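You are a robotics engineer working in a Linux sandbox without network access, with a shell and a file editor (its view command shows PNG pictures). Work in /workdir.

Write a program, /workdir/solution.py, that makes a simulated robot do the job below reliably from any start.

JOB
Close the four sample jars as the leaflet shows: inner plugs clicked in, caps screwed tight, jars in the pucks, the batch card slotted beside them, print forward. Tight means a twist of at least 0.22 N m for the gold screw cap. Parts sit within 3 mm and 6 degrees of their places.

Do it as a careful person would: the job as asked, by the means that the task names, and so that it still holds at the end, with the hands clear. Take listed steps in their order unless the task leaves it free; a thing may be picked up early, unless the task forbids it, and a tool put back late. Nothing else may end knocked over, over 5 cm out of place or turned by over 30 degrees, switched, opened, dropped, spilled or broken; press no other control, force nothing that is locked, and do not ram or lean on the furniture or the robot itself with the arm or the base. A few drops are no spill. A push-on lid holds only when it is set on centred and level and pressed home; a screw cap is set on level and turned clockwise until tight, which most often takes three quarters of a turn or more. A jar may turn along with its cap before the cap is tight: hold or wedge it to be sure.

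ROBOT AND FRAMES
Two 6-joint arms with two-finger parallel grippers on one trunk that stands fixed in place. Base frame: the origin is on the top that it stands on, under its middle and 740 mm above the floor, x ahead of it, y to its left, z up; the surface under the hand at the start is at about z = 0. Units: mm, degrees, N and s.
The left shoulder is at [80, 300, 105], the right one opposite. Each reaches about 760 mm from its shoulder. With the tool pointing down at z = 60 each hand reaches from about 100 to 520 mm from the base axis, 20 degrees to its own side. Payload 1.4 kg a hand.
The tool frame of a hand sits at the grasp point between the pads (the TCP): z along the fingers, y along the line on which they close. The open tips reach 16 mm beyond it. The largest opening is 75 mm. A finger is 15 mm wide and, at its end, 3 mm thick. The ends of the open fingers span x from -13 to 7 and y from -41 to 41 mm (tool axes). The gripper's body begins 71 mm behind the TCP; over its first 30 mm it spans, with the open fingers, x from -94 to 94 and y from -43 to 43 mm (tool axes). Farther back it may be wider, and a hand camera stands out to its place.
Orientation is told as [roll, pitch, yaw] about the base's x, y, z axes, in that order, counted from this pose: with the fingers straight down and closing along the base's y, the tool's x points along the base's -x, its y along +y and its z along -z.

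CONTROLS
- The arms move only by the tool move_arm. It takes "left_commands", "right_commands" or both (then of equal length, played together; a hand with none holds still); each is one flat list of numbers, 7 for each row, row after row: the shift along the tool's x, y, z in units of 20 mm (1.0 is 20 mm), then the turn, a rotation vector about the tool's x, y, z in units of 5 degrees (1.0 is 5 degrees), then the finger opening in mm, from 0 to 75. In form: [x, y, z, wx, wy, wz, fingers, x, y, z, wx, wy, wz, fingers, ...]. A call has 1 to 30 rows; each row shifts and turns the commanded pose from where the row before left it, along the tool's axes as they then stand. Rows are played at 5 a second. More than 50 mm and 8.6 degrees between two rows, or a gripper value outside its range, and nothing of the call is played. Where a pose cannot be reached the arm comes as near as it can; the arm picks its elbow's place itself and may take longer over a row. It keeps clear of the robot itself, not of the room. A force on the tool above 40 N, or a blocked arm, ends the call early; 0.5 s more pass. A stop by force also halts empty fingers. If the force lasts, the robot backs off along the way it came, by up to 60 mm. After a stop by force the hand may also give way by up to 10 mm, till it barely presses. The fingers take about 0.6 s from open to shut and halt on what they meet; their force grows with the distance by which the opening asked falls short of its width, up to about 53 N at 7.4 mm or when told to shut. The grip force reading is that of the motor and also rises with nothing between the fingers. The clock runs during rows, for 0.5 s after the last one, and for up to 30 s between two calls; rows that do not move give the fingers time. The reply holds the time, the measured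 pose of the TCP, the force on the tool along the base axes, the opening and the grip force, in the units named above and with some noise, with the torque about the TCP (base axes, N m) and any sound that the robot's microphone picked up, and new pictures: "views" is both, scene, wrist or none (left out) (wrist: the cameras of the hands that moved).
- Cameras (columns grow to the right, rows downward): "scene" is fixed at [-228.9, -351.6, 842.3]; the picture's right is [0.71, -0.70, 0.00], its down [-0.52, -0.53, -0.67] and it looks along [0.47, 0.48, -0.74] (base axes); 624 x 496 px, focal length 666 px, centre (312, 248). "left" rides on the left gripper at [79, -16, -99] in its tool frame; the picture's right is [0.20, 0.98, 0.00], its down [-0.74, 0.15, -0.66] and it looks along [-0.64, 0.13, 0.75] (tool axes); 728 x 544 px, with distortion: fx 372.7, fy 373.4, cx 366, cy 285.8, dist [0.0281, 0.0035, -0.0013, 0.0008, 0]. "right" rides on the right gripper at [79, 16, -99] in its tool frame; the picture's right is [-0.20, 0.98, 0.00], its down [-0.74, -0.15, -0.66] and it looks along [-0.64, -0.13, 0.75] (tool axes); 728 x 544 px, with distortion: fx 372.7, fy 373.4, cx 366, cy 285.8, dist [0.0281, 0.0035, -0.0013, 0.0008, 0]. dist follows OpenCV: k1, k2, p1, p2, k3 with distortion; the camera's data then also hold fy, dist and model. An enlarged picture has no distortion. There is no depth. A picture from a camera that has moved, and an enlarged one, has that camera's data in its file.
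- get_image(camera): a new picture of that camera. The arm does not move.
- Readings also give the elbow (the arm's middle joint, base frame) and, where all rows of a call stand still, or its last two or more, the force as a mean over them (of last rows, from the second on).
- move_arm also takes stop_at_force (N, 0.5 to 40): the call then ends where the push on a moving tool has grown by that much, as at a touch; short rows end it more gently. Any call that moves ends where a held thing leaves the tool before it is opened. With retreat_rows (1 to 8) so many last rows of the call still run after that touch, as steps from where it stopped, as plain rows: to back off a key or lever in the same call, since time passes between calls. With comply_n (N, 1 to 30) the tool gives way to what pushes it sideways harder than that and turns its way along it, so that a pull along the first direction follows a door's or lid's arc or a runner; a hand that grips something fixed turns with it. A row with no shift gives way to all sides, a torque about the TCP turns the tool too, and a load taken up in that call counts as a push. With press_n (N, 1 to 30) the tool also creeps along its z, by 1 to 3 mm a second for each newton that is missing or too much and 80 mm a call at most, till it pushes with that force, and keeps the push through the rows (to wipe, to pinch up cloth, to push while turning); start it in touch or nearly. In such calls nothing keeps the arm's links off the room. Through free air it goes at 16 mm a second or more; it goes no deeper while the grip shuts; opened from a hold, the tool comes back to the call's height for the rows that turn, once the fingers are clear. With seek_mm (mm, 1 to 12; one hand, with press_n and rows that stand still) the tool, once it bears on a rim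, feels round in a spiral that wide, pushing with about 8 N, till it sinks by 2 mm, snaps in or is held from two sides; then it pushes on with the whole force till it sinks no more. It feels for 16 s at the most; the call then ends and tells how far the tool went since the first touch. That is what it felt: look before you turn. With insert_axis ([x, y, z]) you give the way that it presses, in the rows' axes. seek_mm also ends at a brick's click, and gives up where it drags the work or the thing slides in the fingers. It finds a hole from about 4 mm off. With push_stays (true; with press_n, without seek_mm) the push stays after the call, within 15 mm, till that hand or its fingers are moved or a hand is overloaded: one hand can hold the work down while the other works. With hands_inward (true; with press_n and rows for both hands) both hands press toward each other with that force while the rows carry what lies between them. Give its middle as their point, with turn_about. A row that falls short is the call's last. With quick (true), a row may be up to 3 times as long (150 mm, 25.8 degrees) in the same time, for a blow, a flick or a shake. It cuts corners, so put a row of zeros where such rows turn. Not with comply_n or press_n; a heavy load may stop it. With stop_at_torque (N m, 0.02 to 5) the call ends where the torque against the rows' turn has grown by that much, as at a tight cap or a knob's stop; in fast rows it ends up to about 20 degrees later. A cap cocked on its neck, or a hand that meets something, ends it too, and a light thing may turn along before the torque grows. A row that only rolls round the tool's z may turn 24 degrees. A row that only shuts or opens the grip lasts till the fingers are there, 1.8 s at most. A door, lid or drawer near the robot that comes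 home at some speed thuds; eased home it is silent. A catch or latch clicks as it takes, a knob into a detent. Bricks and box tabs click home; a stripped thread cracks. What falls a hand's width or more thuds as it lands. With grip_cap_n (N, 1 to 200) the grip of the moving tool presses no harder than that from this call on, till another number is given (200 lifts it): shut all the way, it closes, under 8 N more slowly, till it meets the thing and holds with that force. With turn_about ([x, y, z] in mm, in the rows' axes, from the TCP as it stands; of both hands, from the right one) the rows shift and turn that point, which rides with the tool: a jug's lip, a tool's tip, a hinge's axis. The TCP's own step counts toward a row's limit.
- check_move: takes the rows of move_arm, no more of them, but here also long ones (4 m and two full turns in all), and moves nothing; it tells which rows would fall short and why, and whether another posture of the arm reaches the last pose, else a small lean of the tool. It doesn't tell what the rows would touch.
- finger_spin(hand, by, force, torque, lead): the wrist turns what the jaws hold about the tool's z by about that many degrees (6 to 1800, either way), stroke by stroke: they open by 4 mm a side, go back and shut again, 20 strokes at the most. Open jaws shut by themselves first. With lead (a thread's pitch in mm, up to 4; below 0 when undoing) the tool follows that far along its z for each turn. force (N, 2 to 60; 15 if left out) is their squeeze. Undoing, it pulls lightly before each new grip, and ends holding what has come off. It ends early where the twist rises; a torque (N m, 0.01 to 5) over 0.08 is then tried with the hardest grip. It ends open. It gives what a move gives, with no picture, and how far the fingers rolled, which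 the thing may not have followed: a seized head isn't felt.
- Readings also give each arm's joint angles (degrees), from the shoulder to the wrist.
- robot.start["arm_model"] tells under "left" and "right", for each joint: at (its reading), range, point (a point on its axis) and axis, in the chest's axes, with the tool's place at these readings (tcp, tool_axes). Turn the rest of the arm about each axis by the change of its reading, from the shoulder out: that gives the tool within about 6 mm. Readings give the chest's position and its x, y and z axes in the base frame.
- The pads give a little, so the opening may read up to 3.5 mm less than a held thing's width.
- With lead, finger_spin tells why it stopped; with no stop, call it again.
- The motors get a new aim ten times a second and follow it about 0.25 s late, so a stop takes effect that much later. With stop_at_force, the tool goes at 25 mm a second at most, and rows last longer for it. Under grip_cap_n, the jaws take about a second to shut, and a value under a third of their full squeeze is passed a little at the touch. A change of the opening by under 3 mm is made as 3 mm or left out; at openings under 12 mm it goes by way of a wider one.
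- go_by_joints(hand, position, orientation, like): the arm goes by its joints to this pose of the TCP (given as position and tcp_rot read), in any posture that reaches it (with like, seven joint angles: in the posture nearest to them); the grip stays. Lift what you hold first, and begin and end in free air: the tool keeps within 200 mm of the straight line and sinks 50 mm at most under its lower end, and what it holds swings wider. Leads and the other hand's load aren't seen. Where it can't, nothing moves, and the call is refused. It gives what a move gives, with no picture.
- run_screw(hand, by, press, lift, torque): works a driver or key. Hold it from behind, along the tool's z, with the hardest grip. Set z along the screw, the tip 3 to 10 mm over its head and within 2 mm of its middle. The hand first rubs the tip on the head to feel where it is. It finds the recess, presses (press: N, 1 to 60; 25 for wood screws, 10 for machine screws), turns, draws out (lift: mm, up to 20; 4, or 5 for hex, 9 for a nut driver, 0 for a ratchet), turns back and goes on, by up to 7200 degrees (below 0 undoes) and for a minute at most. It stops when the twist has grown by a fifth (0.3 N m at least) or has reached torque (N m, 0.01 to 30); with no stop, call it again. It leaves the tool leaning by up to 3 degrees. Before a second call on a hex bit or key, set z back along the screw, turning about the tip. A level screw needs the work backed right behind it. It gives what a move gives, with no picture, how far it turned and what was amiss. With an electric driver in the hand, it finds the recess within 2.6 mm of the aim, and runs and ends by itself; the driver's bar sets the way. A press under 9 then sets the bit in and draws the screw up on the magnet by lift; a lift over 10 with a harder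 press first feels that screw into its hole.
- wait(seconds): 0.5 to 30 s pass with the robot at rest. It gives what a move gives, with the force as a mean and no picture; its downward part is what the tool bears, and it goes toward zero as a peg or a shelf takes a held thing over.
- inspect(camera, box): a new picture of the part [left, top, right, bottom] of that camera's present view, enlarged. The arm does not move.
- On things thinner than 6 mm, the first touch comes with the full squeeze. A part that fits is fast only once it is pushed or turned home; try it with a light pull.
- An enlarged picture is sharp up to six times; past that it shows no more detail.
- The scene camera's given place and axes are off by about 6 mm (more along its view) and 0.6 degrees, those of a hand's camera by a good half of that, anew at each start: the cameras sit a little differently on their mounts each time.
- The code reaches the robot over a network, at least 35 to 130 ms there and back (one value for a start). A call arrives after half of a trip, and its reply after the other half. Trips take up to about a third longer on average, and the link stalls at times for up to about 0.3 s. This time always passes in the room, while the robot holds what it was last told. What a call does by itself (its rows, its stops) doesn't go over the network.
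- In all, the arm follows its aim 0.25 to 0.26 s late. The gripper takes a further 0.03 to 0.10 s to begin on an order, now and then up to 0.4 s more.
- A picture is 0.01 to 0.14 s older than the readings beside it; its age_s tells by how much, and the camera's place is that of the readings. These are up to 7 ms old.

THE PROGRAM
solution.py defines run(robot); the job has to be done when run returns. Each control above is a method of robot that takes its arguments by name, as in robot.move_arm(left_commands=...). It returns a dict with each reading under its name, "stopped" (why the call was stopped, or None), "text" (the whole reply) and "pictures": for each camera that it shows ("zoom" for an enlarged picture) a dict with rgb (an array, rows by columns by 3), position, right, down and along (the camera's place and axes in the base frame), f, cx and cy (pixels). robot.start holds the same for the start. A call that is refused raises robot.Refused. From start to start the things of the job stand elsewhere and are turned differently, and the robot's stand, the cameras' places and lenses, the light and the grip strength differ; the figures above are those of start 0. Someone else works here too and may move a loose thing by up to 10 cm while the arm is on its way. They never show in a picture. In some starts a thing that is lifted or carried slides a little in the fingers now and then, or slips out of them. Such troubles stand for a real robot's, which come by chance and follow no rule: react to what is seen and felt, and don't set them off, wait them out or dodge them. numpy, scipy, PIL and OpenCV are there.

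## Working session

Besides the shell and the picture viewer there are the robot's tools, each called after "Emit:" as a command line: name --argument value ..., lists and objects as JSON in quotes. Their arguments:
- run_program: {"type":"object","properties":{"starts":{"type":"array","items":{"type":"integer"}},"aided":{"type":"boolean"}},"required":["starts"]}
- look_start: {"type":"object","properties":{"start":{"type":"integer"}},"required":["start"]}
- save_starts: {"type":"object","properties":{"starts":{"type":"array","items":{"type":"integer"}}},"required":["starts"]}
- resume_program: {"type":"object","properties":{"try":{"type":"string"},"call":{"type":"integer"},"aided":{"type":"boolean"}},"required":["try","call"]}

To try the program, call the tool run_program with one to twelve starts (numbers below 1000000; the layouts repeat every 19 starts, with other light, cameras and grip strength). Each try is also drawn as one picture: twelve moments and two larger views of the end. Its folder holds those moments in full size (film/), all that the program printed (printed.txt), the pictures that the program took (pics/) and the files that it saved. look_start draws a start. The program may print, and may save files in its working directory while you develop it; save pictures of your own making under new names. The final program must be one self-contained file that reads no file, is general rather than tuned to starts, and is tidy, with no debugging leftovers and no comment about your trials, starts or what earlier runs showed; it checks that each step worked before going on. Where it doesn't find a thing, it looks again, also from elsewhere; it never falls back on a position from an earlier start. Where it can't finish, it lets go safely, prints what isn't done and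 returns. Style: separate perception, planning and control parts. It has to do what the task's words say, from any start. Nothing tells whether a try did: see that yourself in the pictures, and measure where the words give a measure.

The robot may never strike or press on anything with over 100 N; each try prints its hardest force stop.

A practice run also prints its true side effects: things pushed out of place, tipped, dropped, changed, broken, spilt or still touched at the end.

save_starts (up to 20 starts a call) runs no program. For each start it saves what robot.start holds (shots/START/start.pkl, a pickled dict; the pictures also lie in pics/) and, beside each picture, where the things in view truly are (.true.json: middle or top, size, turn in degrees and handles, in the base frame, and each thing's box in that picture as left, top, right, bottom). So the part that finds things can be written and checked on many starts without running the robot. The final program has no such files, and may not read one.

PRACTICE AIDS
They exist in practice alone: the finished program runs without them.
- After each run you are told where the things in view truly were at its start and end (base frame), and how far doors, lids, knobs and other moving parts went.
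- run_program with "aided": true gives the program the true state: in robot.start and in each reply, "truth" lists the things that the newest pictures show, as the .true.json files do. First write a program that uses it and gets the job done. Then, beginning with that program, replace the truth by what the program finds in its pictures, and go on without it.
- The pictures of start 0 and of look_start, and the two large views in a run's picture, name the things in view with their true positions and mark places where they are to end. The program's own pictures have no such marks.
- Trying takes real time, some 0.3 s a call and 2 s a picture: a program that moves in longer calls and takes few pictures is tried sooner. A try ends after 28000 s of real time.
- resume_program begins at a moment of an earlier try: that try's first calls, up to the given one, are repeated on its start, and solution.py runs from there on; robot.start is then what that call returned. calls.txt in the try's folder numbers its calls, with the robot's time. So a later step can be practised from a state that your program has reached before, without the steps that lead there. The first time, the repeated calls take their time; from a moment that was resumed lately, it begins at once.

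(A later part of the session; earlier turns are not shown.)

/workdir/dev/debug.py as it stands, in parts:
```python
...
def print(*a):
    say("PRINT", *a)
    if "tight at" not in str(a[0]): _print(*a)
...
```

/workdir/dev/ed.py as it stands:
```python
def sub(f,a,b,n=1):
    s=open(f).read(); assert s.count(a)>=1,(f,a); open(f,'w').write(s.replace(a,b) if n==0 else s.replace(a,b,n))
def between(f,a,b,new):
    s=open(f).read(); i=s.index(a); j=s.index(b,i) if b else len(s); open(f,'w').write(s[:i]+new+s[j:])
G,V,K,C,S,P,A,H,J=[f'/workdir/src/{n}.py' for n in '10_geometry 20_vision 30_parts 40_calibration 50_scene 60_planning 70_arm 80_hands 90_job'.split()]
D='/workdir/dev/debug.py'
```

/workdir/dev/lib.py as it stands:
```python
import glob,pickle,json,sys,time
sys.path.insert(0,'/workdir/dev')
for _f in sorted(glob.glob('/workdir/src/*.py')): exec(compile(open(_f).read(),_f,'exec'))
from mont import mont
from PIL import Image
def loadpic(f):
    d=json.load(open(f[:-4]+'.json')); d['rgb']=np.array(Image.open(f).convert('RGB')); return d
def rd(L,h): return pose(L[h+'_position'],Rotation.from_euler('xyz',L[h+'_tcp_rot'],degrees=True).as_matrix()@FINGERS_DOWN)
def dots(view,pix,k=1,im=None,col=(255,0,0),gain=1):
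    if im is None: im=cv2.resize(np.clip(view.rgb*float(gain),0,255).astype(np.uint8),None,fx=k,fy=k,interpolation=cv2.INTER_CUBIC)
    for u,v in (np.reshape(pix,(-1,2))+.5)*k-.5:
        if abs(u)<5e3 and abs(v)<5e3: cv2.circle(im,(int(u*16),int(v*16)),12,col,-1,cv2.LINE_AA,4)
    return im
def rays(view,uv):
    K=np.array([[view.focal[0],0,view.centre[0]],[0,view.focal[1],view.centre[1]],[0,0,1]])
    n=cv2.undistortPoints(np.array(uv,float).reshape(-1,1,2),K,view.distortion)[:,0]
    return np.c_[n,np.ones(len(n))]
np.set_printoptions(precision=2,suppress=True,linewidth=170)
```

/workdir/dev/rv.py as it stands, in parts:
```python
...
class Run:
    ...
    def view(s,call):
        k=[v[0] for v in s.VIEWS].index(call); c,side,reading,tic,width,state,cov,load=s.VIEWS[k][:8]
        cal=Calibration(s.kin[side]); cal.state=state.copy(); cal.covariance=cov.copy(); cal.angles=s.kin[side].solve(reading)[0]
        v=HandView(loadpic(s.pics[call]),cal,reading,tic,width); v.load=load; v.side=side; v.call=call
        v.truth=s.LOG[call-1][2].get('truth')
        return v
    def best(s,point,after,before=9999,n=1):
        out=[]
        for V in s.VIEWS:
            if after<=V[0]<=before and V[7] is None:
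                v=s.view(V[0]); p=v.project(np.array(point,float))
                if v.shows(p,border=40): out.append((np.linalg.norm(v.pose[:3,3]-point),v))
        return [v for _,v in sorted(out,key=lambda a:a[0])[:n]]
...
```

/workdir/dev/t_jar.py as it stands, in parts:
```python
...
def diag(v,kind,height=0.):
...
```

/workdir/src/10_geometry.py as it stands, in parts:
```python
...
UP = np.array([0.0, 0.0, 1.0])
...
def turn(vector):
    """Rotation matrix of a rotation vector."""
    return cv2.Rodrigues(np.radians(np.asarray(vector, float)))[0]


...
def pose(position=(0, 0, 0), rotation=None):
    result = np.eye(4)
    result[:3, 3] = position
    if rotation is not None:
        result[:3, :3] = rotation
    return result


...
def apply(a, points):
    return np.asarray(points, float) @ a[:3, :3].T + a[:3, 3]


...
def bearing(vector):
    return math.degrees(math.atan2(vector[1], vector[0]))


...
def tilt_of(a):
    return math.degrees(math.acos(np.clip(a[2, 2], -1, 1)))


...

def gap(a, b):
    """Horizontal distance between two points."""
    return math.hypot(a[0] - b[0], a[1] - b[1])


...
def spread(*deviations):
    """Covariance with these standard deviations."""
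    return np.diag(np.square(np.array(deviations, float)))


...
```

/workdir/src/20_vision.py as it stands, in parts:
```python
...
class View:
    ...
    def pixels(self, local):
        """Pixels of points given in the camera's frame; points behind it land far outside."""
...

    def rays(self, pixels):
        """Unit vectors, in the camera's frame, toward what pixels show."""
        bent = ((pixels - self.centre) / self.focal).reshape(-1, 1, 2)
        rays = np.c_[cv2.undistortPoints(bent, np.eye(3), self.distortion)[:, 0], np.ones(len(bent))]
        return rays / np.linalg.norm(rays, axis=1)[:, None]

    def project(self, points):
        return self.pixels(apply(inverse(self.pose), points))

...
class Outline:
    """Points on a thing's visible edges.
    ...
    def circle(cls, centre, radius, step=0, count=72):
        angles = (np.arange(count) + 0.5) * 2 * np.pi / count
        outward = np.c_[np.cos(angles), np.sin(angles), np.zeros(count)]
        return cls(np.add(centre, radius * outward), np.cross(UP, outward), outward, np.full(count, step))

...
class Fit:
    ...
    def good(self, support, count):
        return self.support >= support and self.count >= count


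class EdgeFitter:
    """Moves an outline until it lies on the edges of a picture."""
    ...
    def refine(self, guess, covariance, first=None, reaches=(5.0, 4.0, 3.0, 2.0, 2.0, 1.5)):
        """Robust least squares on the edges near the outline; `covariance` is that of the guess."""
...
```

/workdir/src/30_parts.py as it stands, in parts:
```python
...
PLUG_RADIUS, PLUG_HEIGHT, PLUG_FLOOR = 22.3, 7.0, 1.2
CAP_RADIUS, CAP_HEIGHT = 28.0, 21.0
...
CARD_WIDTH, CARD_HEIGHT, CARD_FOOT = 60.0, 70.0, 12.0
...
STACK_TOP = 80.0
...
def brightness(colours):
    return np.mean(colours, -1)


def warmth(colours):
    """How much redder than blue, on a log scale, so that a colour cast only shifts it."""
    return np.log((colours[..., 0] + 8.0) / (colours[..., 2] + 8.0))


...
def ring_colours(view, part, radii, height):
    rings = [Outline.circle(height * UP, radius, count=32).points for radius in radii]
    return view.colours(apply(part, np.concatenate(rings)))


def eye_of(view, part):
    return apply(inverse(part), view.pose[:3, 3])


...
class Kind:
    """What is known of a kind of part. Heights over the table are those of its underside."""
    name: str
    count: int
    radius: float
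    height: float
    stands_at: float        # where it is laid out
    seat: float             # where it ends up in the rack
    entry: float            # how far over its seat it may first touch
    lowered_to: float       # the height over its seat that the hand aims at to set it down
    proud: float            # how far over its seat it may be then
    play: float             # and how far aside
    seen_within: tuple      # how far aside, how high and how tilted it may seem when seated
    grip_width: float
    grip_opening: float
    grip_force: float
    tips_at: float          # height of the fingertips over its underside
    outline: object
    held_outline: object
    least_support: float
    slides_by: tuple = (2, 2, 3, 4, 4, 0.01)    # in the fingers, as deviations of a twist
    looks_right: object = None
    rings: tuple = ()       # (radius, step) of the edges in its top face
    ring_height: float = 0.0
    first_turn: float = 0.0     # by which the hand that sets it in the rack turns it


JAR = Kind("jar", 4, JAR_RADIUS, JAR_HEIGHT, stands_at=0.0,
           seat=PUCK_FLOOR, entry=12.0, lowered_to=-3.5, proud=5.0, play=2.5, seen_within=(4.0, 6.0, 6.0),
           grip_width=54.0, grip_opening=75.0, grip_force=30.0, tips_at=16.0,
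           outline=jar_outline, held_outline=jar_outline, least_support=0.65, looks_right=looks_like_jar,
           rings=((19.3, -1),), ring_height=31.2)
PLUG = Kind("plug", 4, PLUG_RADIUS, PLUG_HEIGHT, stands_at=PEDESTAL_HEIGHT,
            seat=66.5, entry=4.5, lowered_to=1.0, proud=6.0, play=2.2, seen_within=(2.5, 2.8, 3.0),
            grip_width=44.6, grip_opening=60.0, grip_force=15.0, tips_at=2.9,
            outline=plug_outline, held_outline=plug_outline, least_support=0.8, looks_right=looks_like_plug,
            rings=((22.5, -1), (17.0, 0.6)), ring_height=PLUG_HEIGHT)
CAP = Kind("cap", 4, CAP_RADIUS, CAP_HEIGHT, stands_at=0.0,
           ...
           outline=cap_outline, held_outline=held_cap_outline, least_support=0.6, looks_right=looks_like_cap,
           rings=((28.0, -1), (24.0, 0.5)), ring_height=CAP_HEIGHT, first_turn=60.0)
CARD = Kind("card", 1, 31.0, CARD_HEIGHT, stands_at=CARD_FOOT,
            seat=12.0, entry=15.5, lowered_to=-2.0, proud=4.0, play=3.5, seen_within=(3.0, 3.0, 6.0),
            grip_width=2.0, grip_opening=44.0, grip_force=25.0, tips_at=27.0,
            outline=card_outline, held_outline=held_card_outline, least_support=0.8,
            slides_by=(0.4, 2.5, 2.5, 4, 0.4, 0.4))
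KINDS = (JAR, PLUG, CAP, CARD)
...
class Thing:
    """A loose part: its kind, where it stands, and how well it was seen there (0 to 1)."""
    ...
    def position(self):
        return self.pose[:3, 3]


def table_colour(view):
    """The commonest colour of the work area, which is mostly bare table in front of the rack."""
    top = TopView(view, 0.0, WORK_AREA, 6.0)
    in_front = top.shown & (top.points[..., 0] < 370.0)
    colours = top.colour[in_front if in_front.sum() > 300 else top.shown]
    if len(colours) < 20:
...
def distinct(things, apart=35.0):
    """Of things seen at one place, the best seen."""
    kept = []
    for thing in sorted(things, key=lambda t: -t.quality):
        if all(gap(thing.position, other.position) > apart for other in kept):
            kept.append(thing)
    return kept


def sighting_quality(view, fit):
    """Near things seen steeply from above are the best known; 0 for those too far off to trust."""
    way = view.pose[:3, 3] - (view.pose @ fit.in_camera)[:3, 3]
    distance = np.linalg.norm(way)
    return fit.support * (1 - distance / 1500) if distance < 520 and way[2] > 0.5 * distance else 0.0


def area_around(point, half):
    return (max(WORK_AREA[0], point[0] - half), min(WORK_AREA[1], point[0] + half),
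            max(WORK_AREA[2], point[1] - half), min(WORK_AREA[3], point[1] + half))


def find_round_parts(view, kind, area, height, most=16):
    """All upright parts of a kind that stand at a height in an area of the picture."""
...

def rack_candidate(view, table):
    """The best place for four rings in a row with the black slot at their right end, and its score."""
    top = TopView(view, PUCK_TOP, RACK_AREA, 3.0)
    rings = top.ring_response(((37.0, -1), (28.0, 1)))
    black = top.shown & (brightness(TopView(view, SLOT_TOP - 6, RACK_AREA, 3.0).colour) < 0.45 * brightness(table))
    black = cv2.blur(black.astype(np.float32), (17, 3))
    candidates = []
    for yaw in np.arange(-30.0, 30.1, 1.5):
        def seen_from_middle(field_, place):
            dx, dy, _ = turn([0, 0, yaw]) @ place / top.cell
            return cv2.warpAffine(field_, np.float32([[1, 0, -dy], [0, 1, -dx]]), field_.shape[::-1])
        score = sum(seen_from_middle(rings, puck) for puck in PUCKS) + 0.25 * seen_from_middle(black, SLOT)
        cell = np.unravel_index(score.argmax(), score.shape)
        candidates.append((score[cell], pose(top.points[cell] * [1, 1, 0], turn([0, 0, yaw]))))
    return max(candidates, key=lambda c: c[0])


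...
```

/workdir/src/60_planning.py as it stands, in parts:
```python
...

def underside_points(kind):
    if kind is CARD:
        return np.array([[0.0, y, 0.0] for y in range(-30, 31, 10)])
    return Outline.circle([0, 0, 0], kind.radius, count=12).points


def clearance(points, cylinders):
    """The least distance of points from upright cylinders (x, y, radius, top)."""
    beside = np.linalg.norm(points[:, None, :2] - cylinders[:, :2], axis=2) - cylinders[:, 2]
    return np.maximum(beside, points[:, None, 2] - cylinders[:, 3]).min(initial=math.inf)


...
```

```bash
cd /workdir/dev && cat > e1.py <<'EOF'
from ed import *
between(V,'    def rays(self, pixels):','    def project(self','''    def straightened(self, pixels):
        """Pixels as a lens without distortion would show them."""
        lens = np.array([[self.focal[0], 0, self.centre[0]], [0, self.focal[1], self.centre[1]], [0, 0, 1]])
        return cv2.undistortPoints(pixels.astype(np.float32), lens, self.distortion, P=lens)[:, 0]

''')
s=open(V).read()
s+='''

def find_ellipses(view, usual_brightness):
    """(middle, matrix that maps it onto the unit circle) of each ellipse along whose better half an edge runs."""
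    image = cv2.GaussianBlur(view.image * (110.0 / usual_brightness), (0, 0), 0.6)
    slopes = [cv2.Sobel(image, cv2.CV_32F, *order).astype(np.int16) for order in ((1, 0), (0, 1))]
    edges = cv2.Canny(*slopes, 14, 28, L2gradient=True) * ~view.hidden
    found = {}
    for curve in cv2.findContours(edges, cv2.RETR_LIST, cv2.CHAIN_APPROX_NONE)[0]:
        curve = view.straightened(curve) if len(curve) > 70 else ()
        for length in (70, 105, 160, 240, 360):
            for first in range(0, len(curve) - length + 1, length // 4):
                arc = curve[first:first + length]
                middle, (width, height), angle = cv2.fitEllipse(arc)
                if 20.0 < width <= height < 300.0 and width > 0.3 * height:
                    to_circle = np.diag([2 / width, 2 / height]) @ turn([0, 0, -angle])[:2, :2]
                    round_arc = ((arc - middle) @ to_circle.T) @ [1, 1j]
                    if np.std(np.abs(round_arc)) * width < 1.0 and np.ptp(np.unwrap(np.angle(round_arc))) > 3.0:
                        found[tuple(np.round(np.r_[middle, width, height] / 6.0))] = middle, to_circle
    return list(found.values())


def circles_behind(view, middle, to_circle):
    """The two (middle, normal toward the camera) of a circle of radius 1 that shows as an ellipse."""
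    from_ray = np.r_[np.c_[to_circle * view.focal, to_circle @ (view.centre - middle)], [[0, 0, 1]]]
    (low, between, high), axes = np.linalg.eigh(from_ray.T @ np.diag([1, 1, -1]) @ from_ray)
    ahead = axes[:, 0] * np.sign(axes[2, 0]) * math.sqrt((between - low) / (high - low))
    aside = axes[:, 2] * math.sqrt((high - between) / (high - low))
    return [((high * ahead + low * side) / math.sqrt(-high * low), -ahead - side) for side in (aside, -aside)]
'''
open(V,'w').write(s)
sub(G,'''def gap(a, b):''','''def with_axis(position, axis):
    """A pose whose z points along an axis."""
    tilt = math.degrees(math.acos(np.clip(axis[2], -1, 1)))
    return pose(position, turn([0, 0, bearing(axis)]) @ turn([0, tilt, 0]))


def gap(a, b):''')
sub(K,'''    ring_height: float = 0.0
''','''    ring_height: float = 0.0
    faces: tuple = ()       # (radius, height, +1 if it shows from above and -1 if from below) of its clearest circles
    girth_at: float = 0.0   # the height at which it is widest
''')
sub(K,"rings=((19.3, -1),), ring_height=31.2)","rings=((19.3, -1),), ring_height=31.2,\n           faces=((19.0, 31.2, 1), (20.1, 6.7, -1), (22.3, 9.4, -1)), girth_at=14.0)")
sub(K,"ring_height=PLUG_HEIGHT)","ring_height=PLUG_HEIGHT,\n            faces=((22.3, 6.5, 1), (17.4, 7.0, 1), (22.3, 6.5, -1), (17.7, 0.0, -1)), girth_at=5.7)")
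sub(K,"ring_height=CAP_HEIGHT, first_turn=60.0)","ring_height=CAP_HEIGHT, first_turn=60.0,\n           faces=((24.3, 21.0, 1), (27.5, 20.0, 1), (23.7, 0.0, -1), (27.4, 0.0, -1)), girth_at=10.5)")
sub(K,'''def rack_candidate(''','''def rim_points(kind):
    """Points round the underside and the top of a part."""
    if kind is CARD:
        return np.array([[0.0, y, z] for y in range(-30, 31, 10) for z in (0.0, CARD_HEIGHT)])
    return np.concatenate([Outline.circle(z * UP, kind.radius, count=12).points for z in (0.0, kind.height)])


def lowest_point(kind, part):
    return apply(part, rim_points(kind))[:, 2].min()


def shows_a_face(view, part):
    """Whether a round part is seen enough from above or below for its pose to be told."""
    eye = eye_of(view, part)
    return abs(eye[2]) > 0.42 * np.linalg.norm(eye)


def find_fallen_parts(view, kind):
    """All round parts of a kind that turn one of their faces to the camera, however they lie."""
    table, fitter, things = table_colour(view), EdgeFitter(view, kind.outline), []
    circles = [circle for ellipse in find_ellipses(view, brightness(table)) for circle in circles_behind(view, *ellipse)]
    for (middle, normal), (radius, height, side) in itertools.product(circles, kind.faces):
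        guess = with_axis(radius * middle, side * normal) @ pose(-height * UP)
        part = view.pose @ guess
        if -25.0 < lowest_point(kind, part) < STACK_TOP + 25.0 and kind.looks_right(view, part, table):
            fit = fitter.refine(guess, spread(8, 8, 8, 8, 8, 0.01), reaches=(4.0, 3.0, 2.0, 2.0, 1.5))
            part = view.pose @ fit.in_camera
            if (fit.good(kind.least_support, 70) and sighting_quality(view, fit) and shows_a_face(view, part)
                    and -8.0 < lowest_point(kind, part) < STACK_TOP + 5.0 and kind.looks_right(view, part, table)):
                things.append(Thing(kind, part, sighting_quality(view, fit)))
    return distinct(things)


def rack_candidate(''')
between(P,'def underside_points','def clearance','')
sub(P,'underside_points','rim_points')
sub(K,'''        return self.pose[:3, 3]


def table_colour''','''        return self.pose[:3, 3]

    @property
    def middle(self):
        return apply(self.pose, self.kind.height / 2 * UP)


def table_colour''')
sub(K,"gap(thing.position, other.position) > apart","gap(thing.middle, other.middle) > apart")
EOF
python3 e1.py; cat > t5.py <<'EOF'
from rv import *
cases=[('100',[127,318,21],133,200,'jar 180'),('100',[341,448,9],201,265,'plug 20'),('100',[273,474,18],201,400,'plug 22'),('100',[299,364,4],284,340,'plug 180'),('100',[281,175,11],356,380,'cap 180'),
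('101',[271,420,4],187,400,'plug 180'),('101',[398,536,8],258,400,'plug 17'),('101',[54,87,28],358,400,'cap 90'),('102',[241,376,21],41,300,'jar 180'),('103',[243,-120,27],202,340,'jar 90'),('103',[285,-121,30],351,500,'cap 113'),
('104',[151,219,26],747,800,'cap 156'),('105',[302,428,12],206,400,'plug 0'),('106',[341,255,22],192,400,'plug 39'),('107',[195,415,8],294,400,'plug 168'),('103',[355,32,62],133,160,'jar 0')]
KK={k.name:k for k in KINDS}
for s,p,a,b,l in cases:
    R=Run('050_start'+s); kind=KK[l.split()[0]]; print(s,l,p)
    for v in R.best(p,a,b,5):
        t0=time.time(); T=find_fallen_parts(v,kind)
        f=lambda t:f"{t.middle.round()} t{tilt_of(t.pose):.0f} q{t.quality:.2f}"
        print(f'   #{v.call} d{np.linalg.norm(v.pose[:3,3]-p):.0f} {time.time()-t0:.1f}s',[f"{(t.middle-p).round(1)} t{tilt_of(t.pose):.0f} q{t.quality:.2f}" for t in T if gap(t.middle,p)<25],'others',[f(t) for t in T if gap(t.middle,p)>=25 and tilt_of(t.pose)>8])
EOF
timeout 550 python3 t5.py
```

```text
100 jar 180 [127, 318, 21]
   #170 d265 0.8s ['[ 1.2 -6.6  1.5] t179 q0.65'] others []
   #173 d284 1.1s [] others ['[216. 510.  48.] t97 q0.61', '[275. 457.  33.] t177 q0.58', '[273. 518.  29.] t175 q0.57']
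   #180 d563 0.7s [] others ['[204.  19.  45.] t175 q0.60']
100 plug 20 [341, 448, 9]
   #217 d207 0.4s [] others ['[273. 468.  18.] t21 q0.82']
   #257 d229 1.0s ['[-0.9 -3.3  0.5] t20 q0.71'] others ['[272. 470.  18.] t22 q0.76']
   #215 d251 1.4s ['[-0.7 -3.6  0.8] t20 q0.72'] others ['[273. 470.  19.] t22 q0.83']
   #263 d289 1.1s ['[-0.4 -4.4  0.1] t20 q0.79'] others ['[273. 469.  18.] t22 q0.75']
   #209 d292 1.2s ['[-0.9 -3.8  1.2] t20 q0.80'] others ['[272. 470.  18.] t22 q0.68']
100 plug 22 [273, 474, 18]
   #273 d138 0.9s ['[-0.3 -4.8  0.3] t22 q0.89'] others []
   #217 d158 0.4s ['[ 0.2 -5.6  0.2] t21 q0.82'] others []
   #271 d195 0.9s ['[-0.7 -4.5  0.6] t22 q0.83'] others ['[340. 444.   9.] t20 q0.73']
   #257 d205 1.2s ['[-0.6 -4.2  0.3] t22 q0.76'] others ['[340. 445.   9.] t20 q0.71']
   #215 d210 1.0s ['[-0.2 -4.3  0.6] t22 q0.83'] others ['[340. 444.  10.] t20 q0.72']
100 plug 180 [299, 364, 4]
   #322 d260 1.0s ['[ 0.7 -4.5 -0.1] t179 q0.77'] others ['[273. 470.  18.] t22 q0.80', '[348. 442.   7.] t15 q0.75']
   #310 d262 0.9s ['[-0.  -3.3 -0.6] t179 q0.74'] others []
   #292 d282 0.9s ['[-0.3 -2.7 -0.6] t179 q0.69'] others ['[347. 443.   7.] t16 q0.79', '[272. 471.  18.] t22 q0.69']
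   #313 d293 2.5s ['[-0.6 -3.4  1.6] t179 q0.73'] others ['[272. 470.  19.] t22 q0.82', '[350. 442.   5.] t15 q0.75', '[402. 336.  70.] t180 q0.67']
   #316 d297 1.5s ['[ 1.1 -4.4 -0.5] t179 q0.68'] others ['[273. 469.  18.] t22 q0.80', '[349. 442.   7.] t15 q0.69', '[406. 330.  71.] t180 q0.66']
100 cap 180 [281, 175, 11]
   #372 d151 0.4s ['[ 2.6 -4.3 -0.3] t180 q0.90'] others []
   #370 d195 0.7s ['[ 2.3 -4.9  0. ] t179 q0.82'] others []
   #367 d285 1.5s ['[ 1.9 -5.8 -0.3] t180 q0.81'] others []
101 plug 180 [271, 420, 4]
   #287 d273 1.6s ['[7.9 2.  1.5] t179 q0.69'] others ['[413. 535.   6.] t17 q0.68', '[405. 304.  71.] t180 q0.65']
   #296 d282 0.4s ['[8.8 2.2 0.1] t179 q0.71'] others []
   #290 d295 1.4s ['[8.5 2.  0.9] t180 q0.69'] others ['[413. 536.   5.] t17 q0.72']
   #195 d301 1.1s ['[ 7.4  2.1 -0.7] t178 q0.74'] others []
   #366 d380 1.0s ['[ 9.   4.  -2.2] t180 q0.67'] others []
101 plug 17 [398, 536, 8]
   #342 d224 0.7s ['[13.6 -4.2 -0.7] t17 q0.73'] others []
   #263 d295 0.4s [] others []
   #266 d326 0.5s [] others ['[278. 423.   3.] t178 q0.69']
   #287 d359 1.7s ['[15.4 -1.4 -2.1] t17 q0.68'] others ['[279. 422.   6.] t179 q0.69', '[405. 304.  71.] t180 q0.65']
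   #290 d393 1.4s ['[15.4 -0.1 -2.5] t17 q0.72'] others ['[279. 422.   5.] t180 q0.69']
101 cap 90 [54, 87, 28]
102 jar 180 [241, 376, 21]
   #141 d195 0.5s ['[ 3.4  3.5 -1.6] t180 q0.73'] others []
   #55 d219 1.0s ['[ 4.1  4.4 -2.2] t179 q0.80'] others []
   #139 d223 0.4s ['[ 2.8  4.5 -1.2] t179 q0.75'] others []
   #183 d244 1.1s ['[5.4 4.7 3.7] t179 q0.72'] others []
   #174 d247 1.5s ['[4.8 6.5 2.8] t179 q0.73'] others ['[245. 464.  35.] t178 q0.62', '[304. 466.  36.] t179 q0.55']
103 jar 90 [243, -120, 27]
   #339 d162 0.5s [] others []
   #223 d413 1.0s [] others ['[353. 134.  63.] t156 q0.58']
   #226 d426 0.8s [] others []
103 cap 113 [285, -121, 30]
   #363 d252 0.4s [] others []
   #405 d269 1.1s [] others []
   #403 d293 1.0s [] others []
   #441 d317 0.5s [] others []
   #459 d341 0.3s [] others []
104 cap 156 [151, 219, 26]
105 plug 0 [302, 428, 12]
   #370 d135 0.6s ['[10.3  4.8 -3. ] t0 q0.82'] others []
   #341 d135 0.4s ['[ 9.9  5.7 -2.8] t0 q0.84'] others []
   #305 d135 0.3s ['[ 9.7  5.8 -2.4] t1 q0.82'] others []
   #386 d135 0.2s ['[ 9.5  5.3 -3.5] t0 q0.81'] others []
   #262 d177 0.3s [] others []
106 plug 39 [341, 255, 22]
   #239 d163 0.4s ['[-0.9  3.2  0. ] t38 q0.79'] others []
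   #267 d209 1.5s ['[-1.   4.   0.1] t38 q0.80'] others ['[399. 281.   3.] t179 q0.76']
   #237 d211 1.7s ['[-0.9  4.  -0.3] t38 q0.80'] others ['[398. 281.   4.] t179 q0.78']
   #203 d242 1.7s ['[-1.5  3.6 -0.1] t39 q0.84'] others ['[398. 280.   2.] t179 q0.78']
   #206 d244 0.9s [] others []
107 plug 168 [195, 415, 8]
   #317 d245 0.7s ['[-11.4  -6.   -1.7] t166 q0.81'] others ['[299. 263.   2.] t179 q0.75']
   #299 d280 1.0s ['[-10.9  -4.5   0.4] t169 q0.74'] others ['[300. 264.   2.] t179 q0.75']
   #326 d280 0.3s ['[-11.8  -4.9   0.4] t168 q0.75'] others []
   #336 d656 0.3s [] others []
103 jar 0 [355, 32, 62]
   #143 d215 0.5s [] others []
   #140 d221 0.6s ['[ 6.5 -0.7 -1.4] t0 q0.76'] others ['[363. 126.  66.] t151 q0.61']
   #146 d237 0.3s [] others []
```

```bash
cd /workdir/dev && cat > t4.py <<'EOF'
from rv import *
for d in sorted(glob.glob('/workdir/runs/049_*'))+sorted(glob.glob('/workdir/runs/050_*'))[:4]:
    R=Run(d.split('/')[-1]); out={'jar':[],'plug':[]}
    for V in R.VIEWS[2:7]:
        v=R.view(V[0]); table=table_colour(v)
        for kind,h,ring in((JAR,0.0,((6,11,16),31.5)),(PLUG,20.0,((19.8,),7))):
          for t in find_round_parts(v,kind,area_around(v.pose[:3,3],450),h,8):
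            c=ring_colours(v,t.pose,*ring); out[kind.name].append((np.median(warmth(c))-warmth(table),np.median(brightness(c))/brightness(table)))
    print(d[-12:],*[f"{k} n{len(o)} warm {np.min(o,0)[0]:.2f}..{np.max(o,0)[0]:.2f} br {np.min(o,0)[1]:.2f}..{np.max(o,0)[1]:.2f} |" for k,o in out.items() if o])
EOF
timeout 550 python3 t4.py
```

```text
049_start121 jar n10 warm 0.24..0.25 br 2.12..2.45 |
049_start123 jar n9 warm 0.23..0.25 br 1.82..2.29 |
049_start131 jar n12 warm 0.23..0.25 br 1.92..2.31 | plug n6 warm 0.13..0.15 br 2.37..2.74 |
049_start134 jar n10 warm 0.24..0.24 br 2.21..2.46 |
049_start136 jar n10 warm 0.21..0.24 br 1.78..2.19 | plug n5 warm 0.15..0.16 br 2.40..2.60 |
049_start141 jar n9 warm 0.19..0.24 br 1.91..2.04 | plug n5 warm 0.08..0.10 br 2.24..2.37 |
049_start149 jar n11 warm 0.24..0.25 br 1.81..2.13 | plug n8 warm 0.11..0.20 br 1.75..2.37 |
049_start151 jar n12 warm 0.23..0.24 br 1.85..2.27 | plug n6 warm 0.11..0.11 br 2.39..2.58 |
049_start161 jar n7 warm 0.24..0.25 br 1.66..2.33 |
049_start177 jar n6 warm 0.23..0.25 br 2.16..2.51 |
049_start196 jar n3 warm 0.22..0.23 br 2.21..2.33 |
/049_start65 jar n9 warm 0.23..0.24 br 1.95..2.14 | plug n6 warm 0.11..0.12 br 2.56..2.88 |
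050_start100 jar n8 warm 0.20..0.25 br 2.09..2.49 |
050_start101 jar n6 warm 0.24..0.25 br 2.12..2.32 |
050_start102 jar n10 warm 0.24..0.25 br 2.18..2.41 |
050_start103 jar n9 warm 0.23..0.24 br 2.00..2.18 | plug n5 warm 0.11..0.11 br 2.51..2.75 |
```

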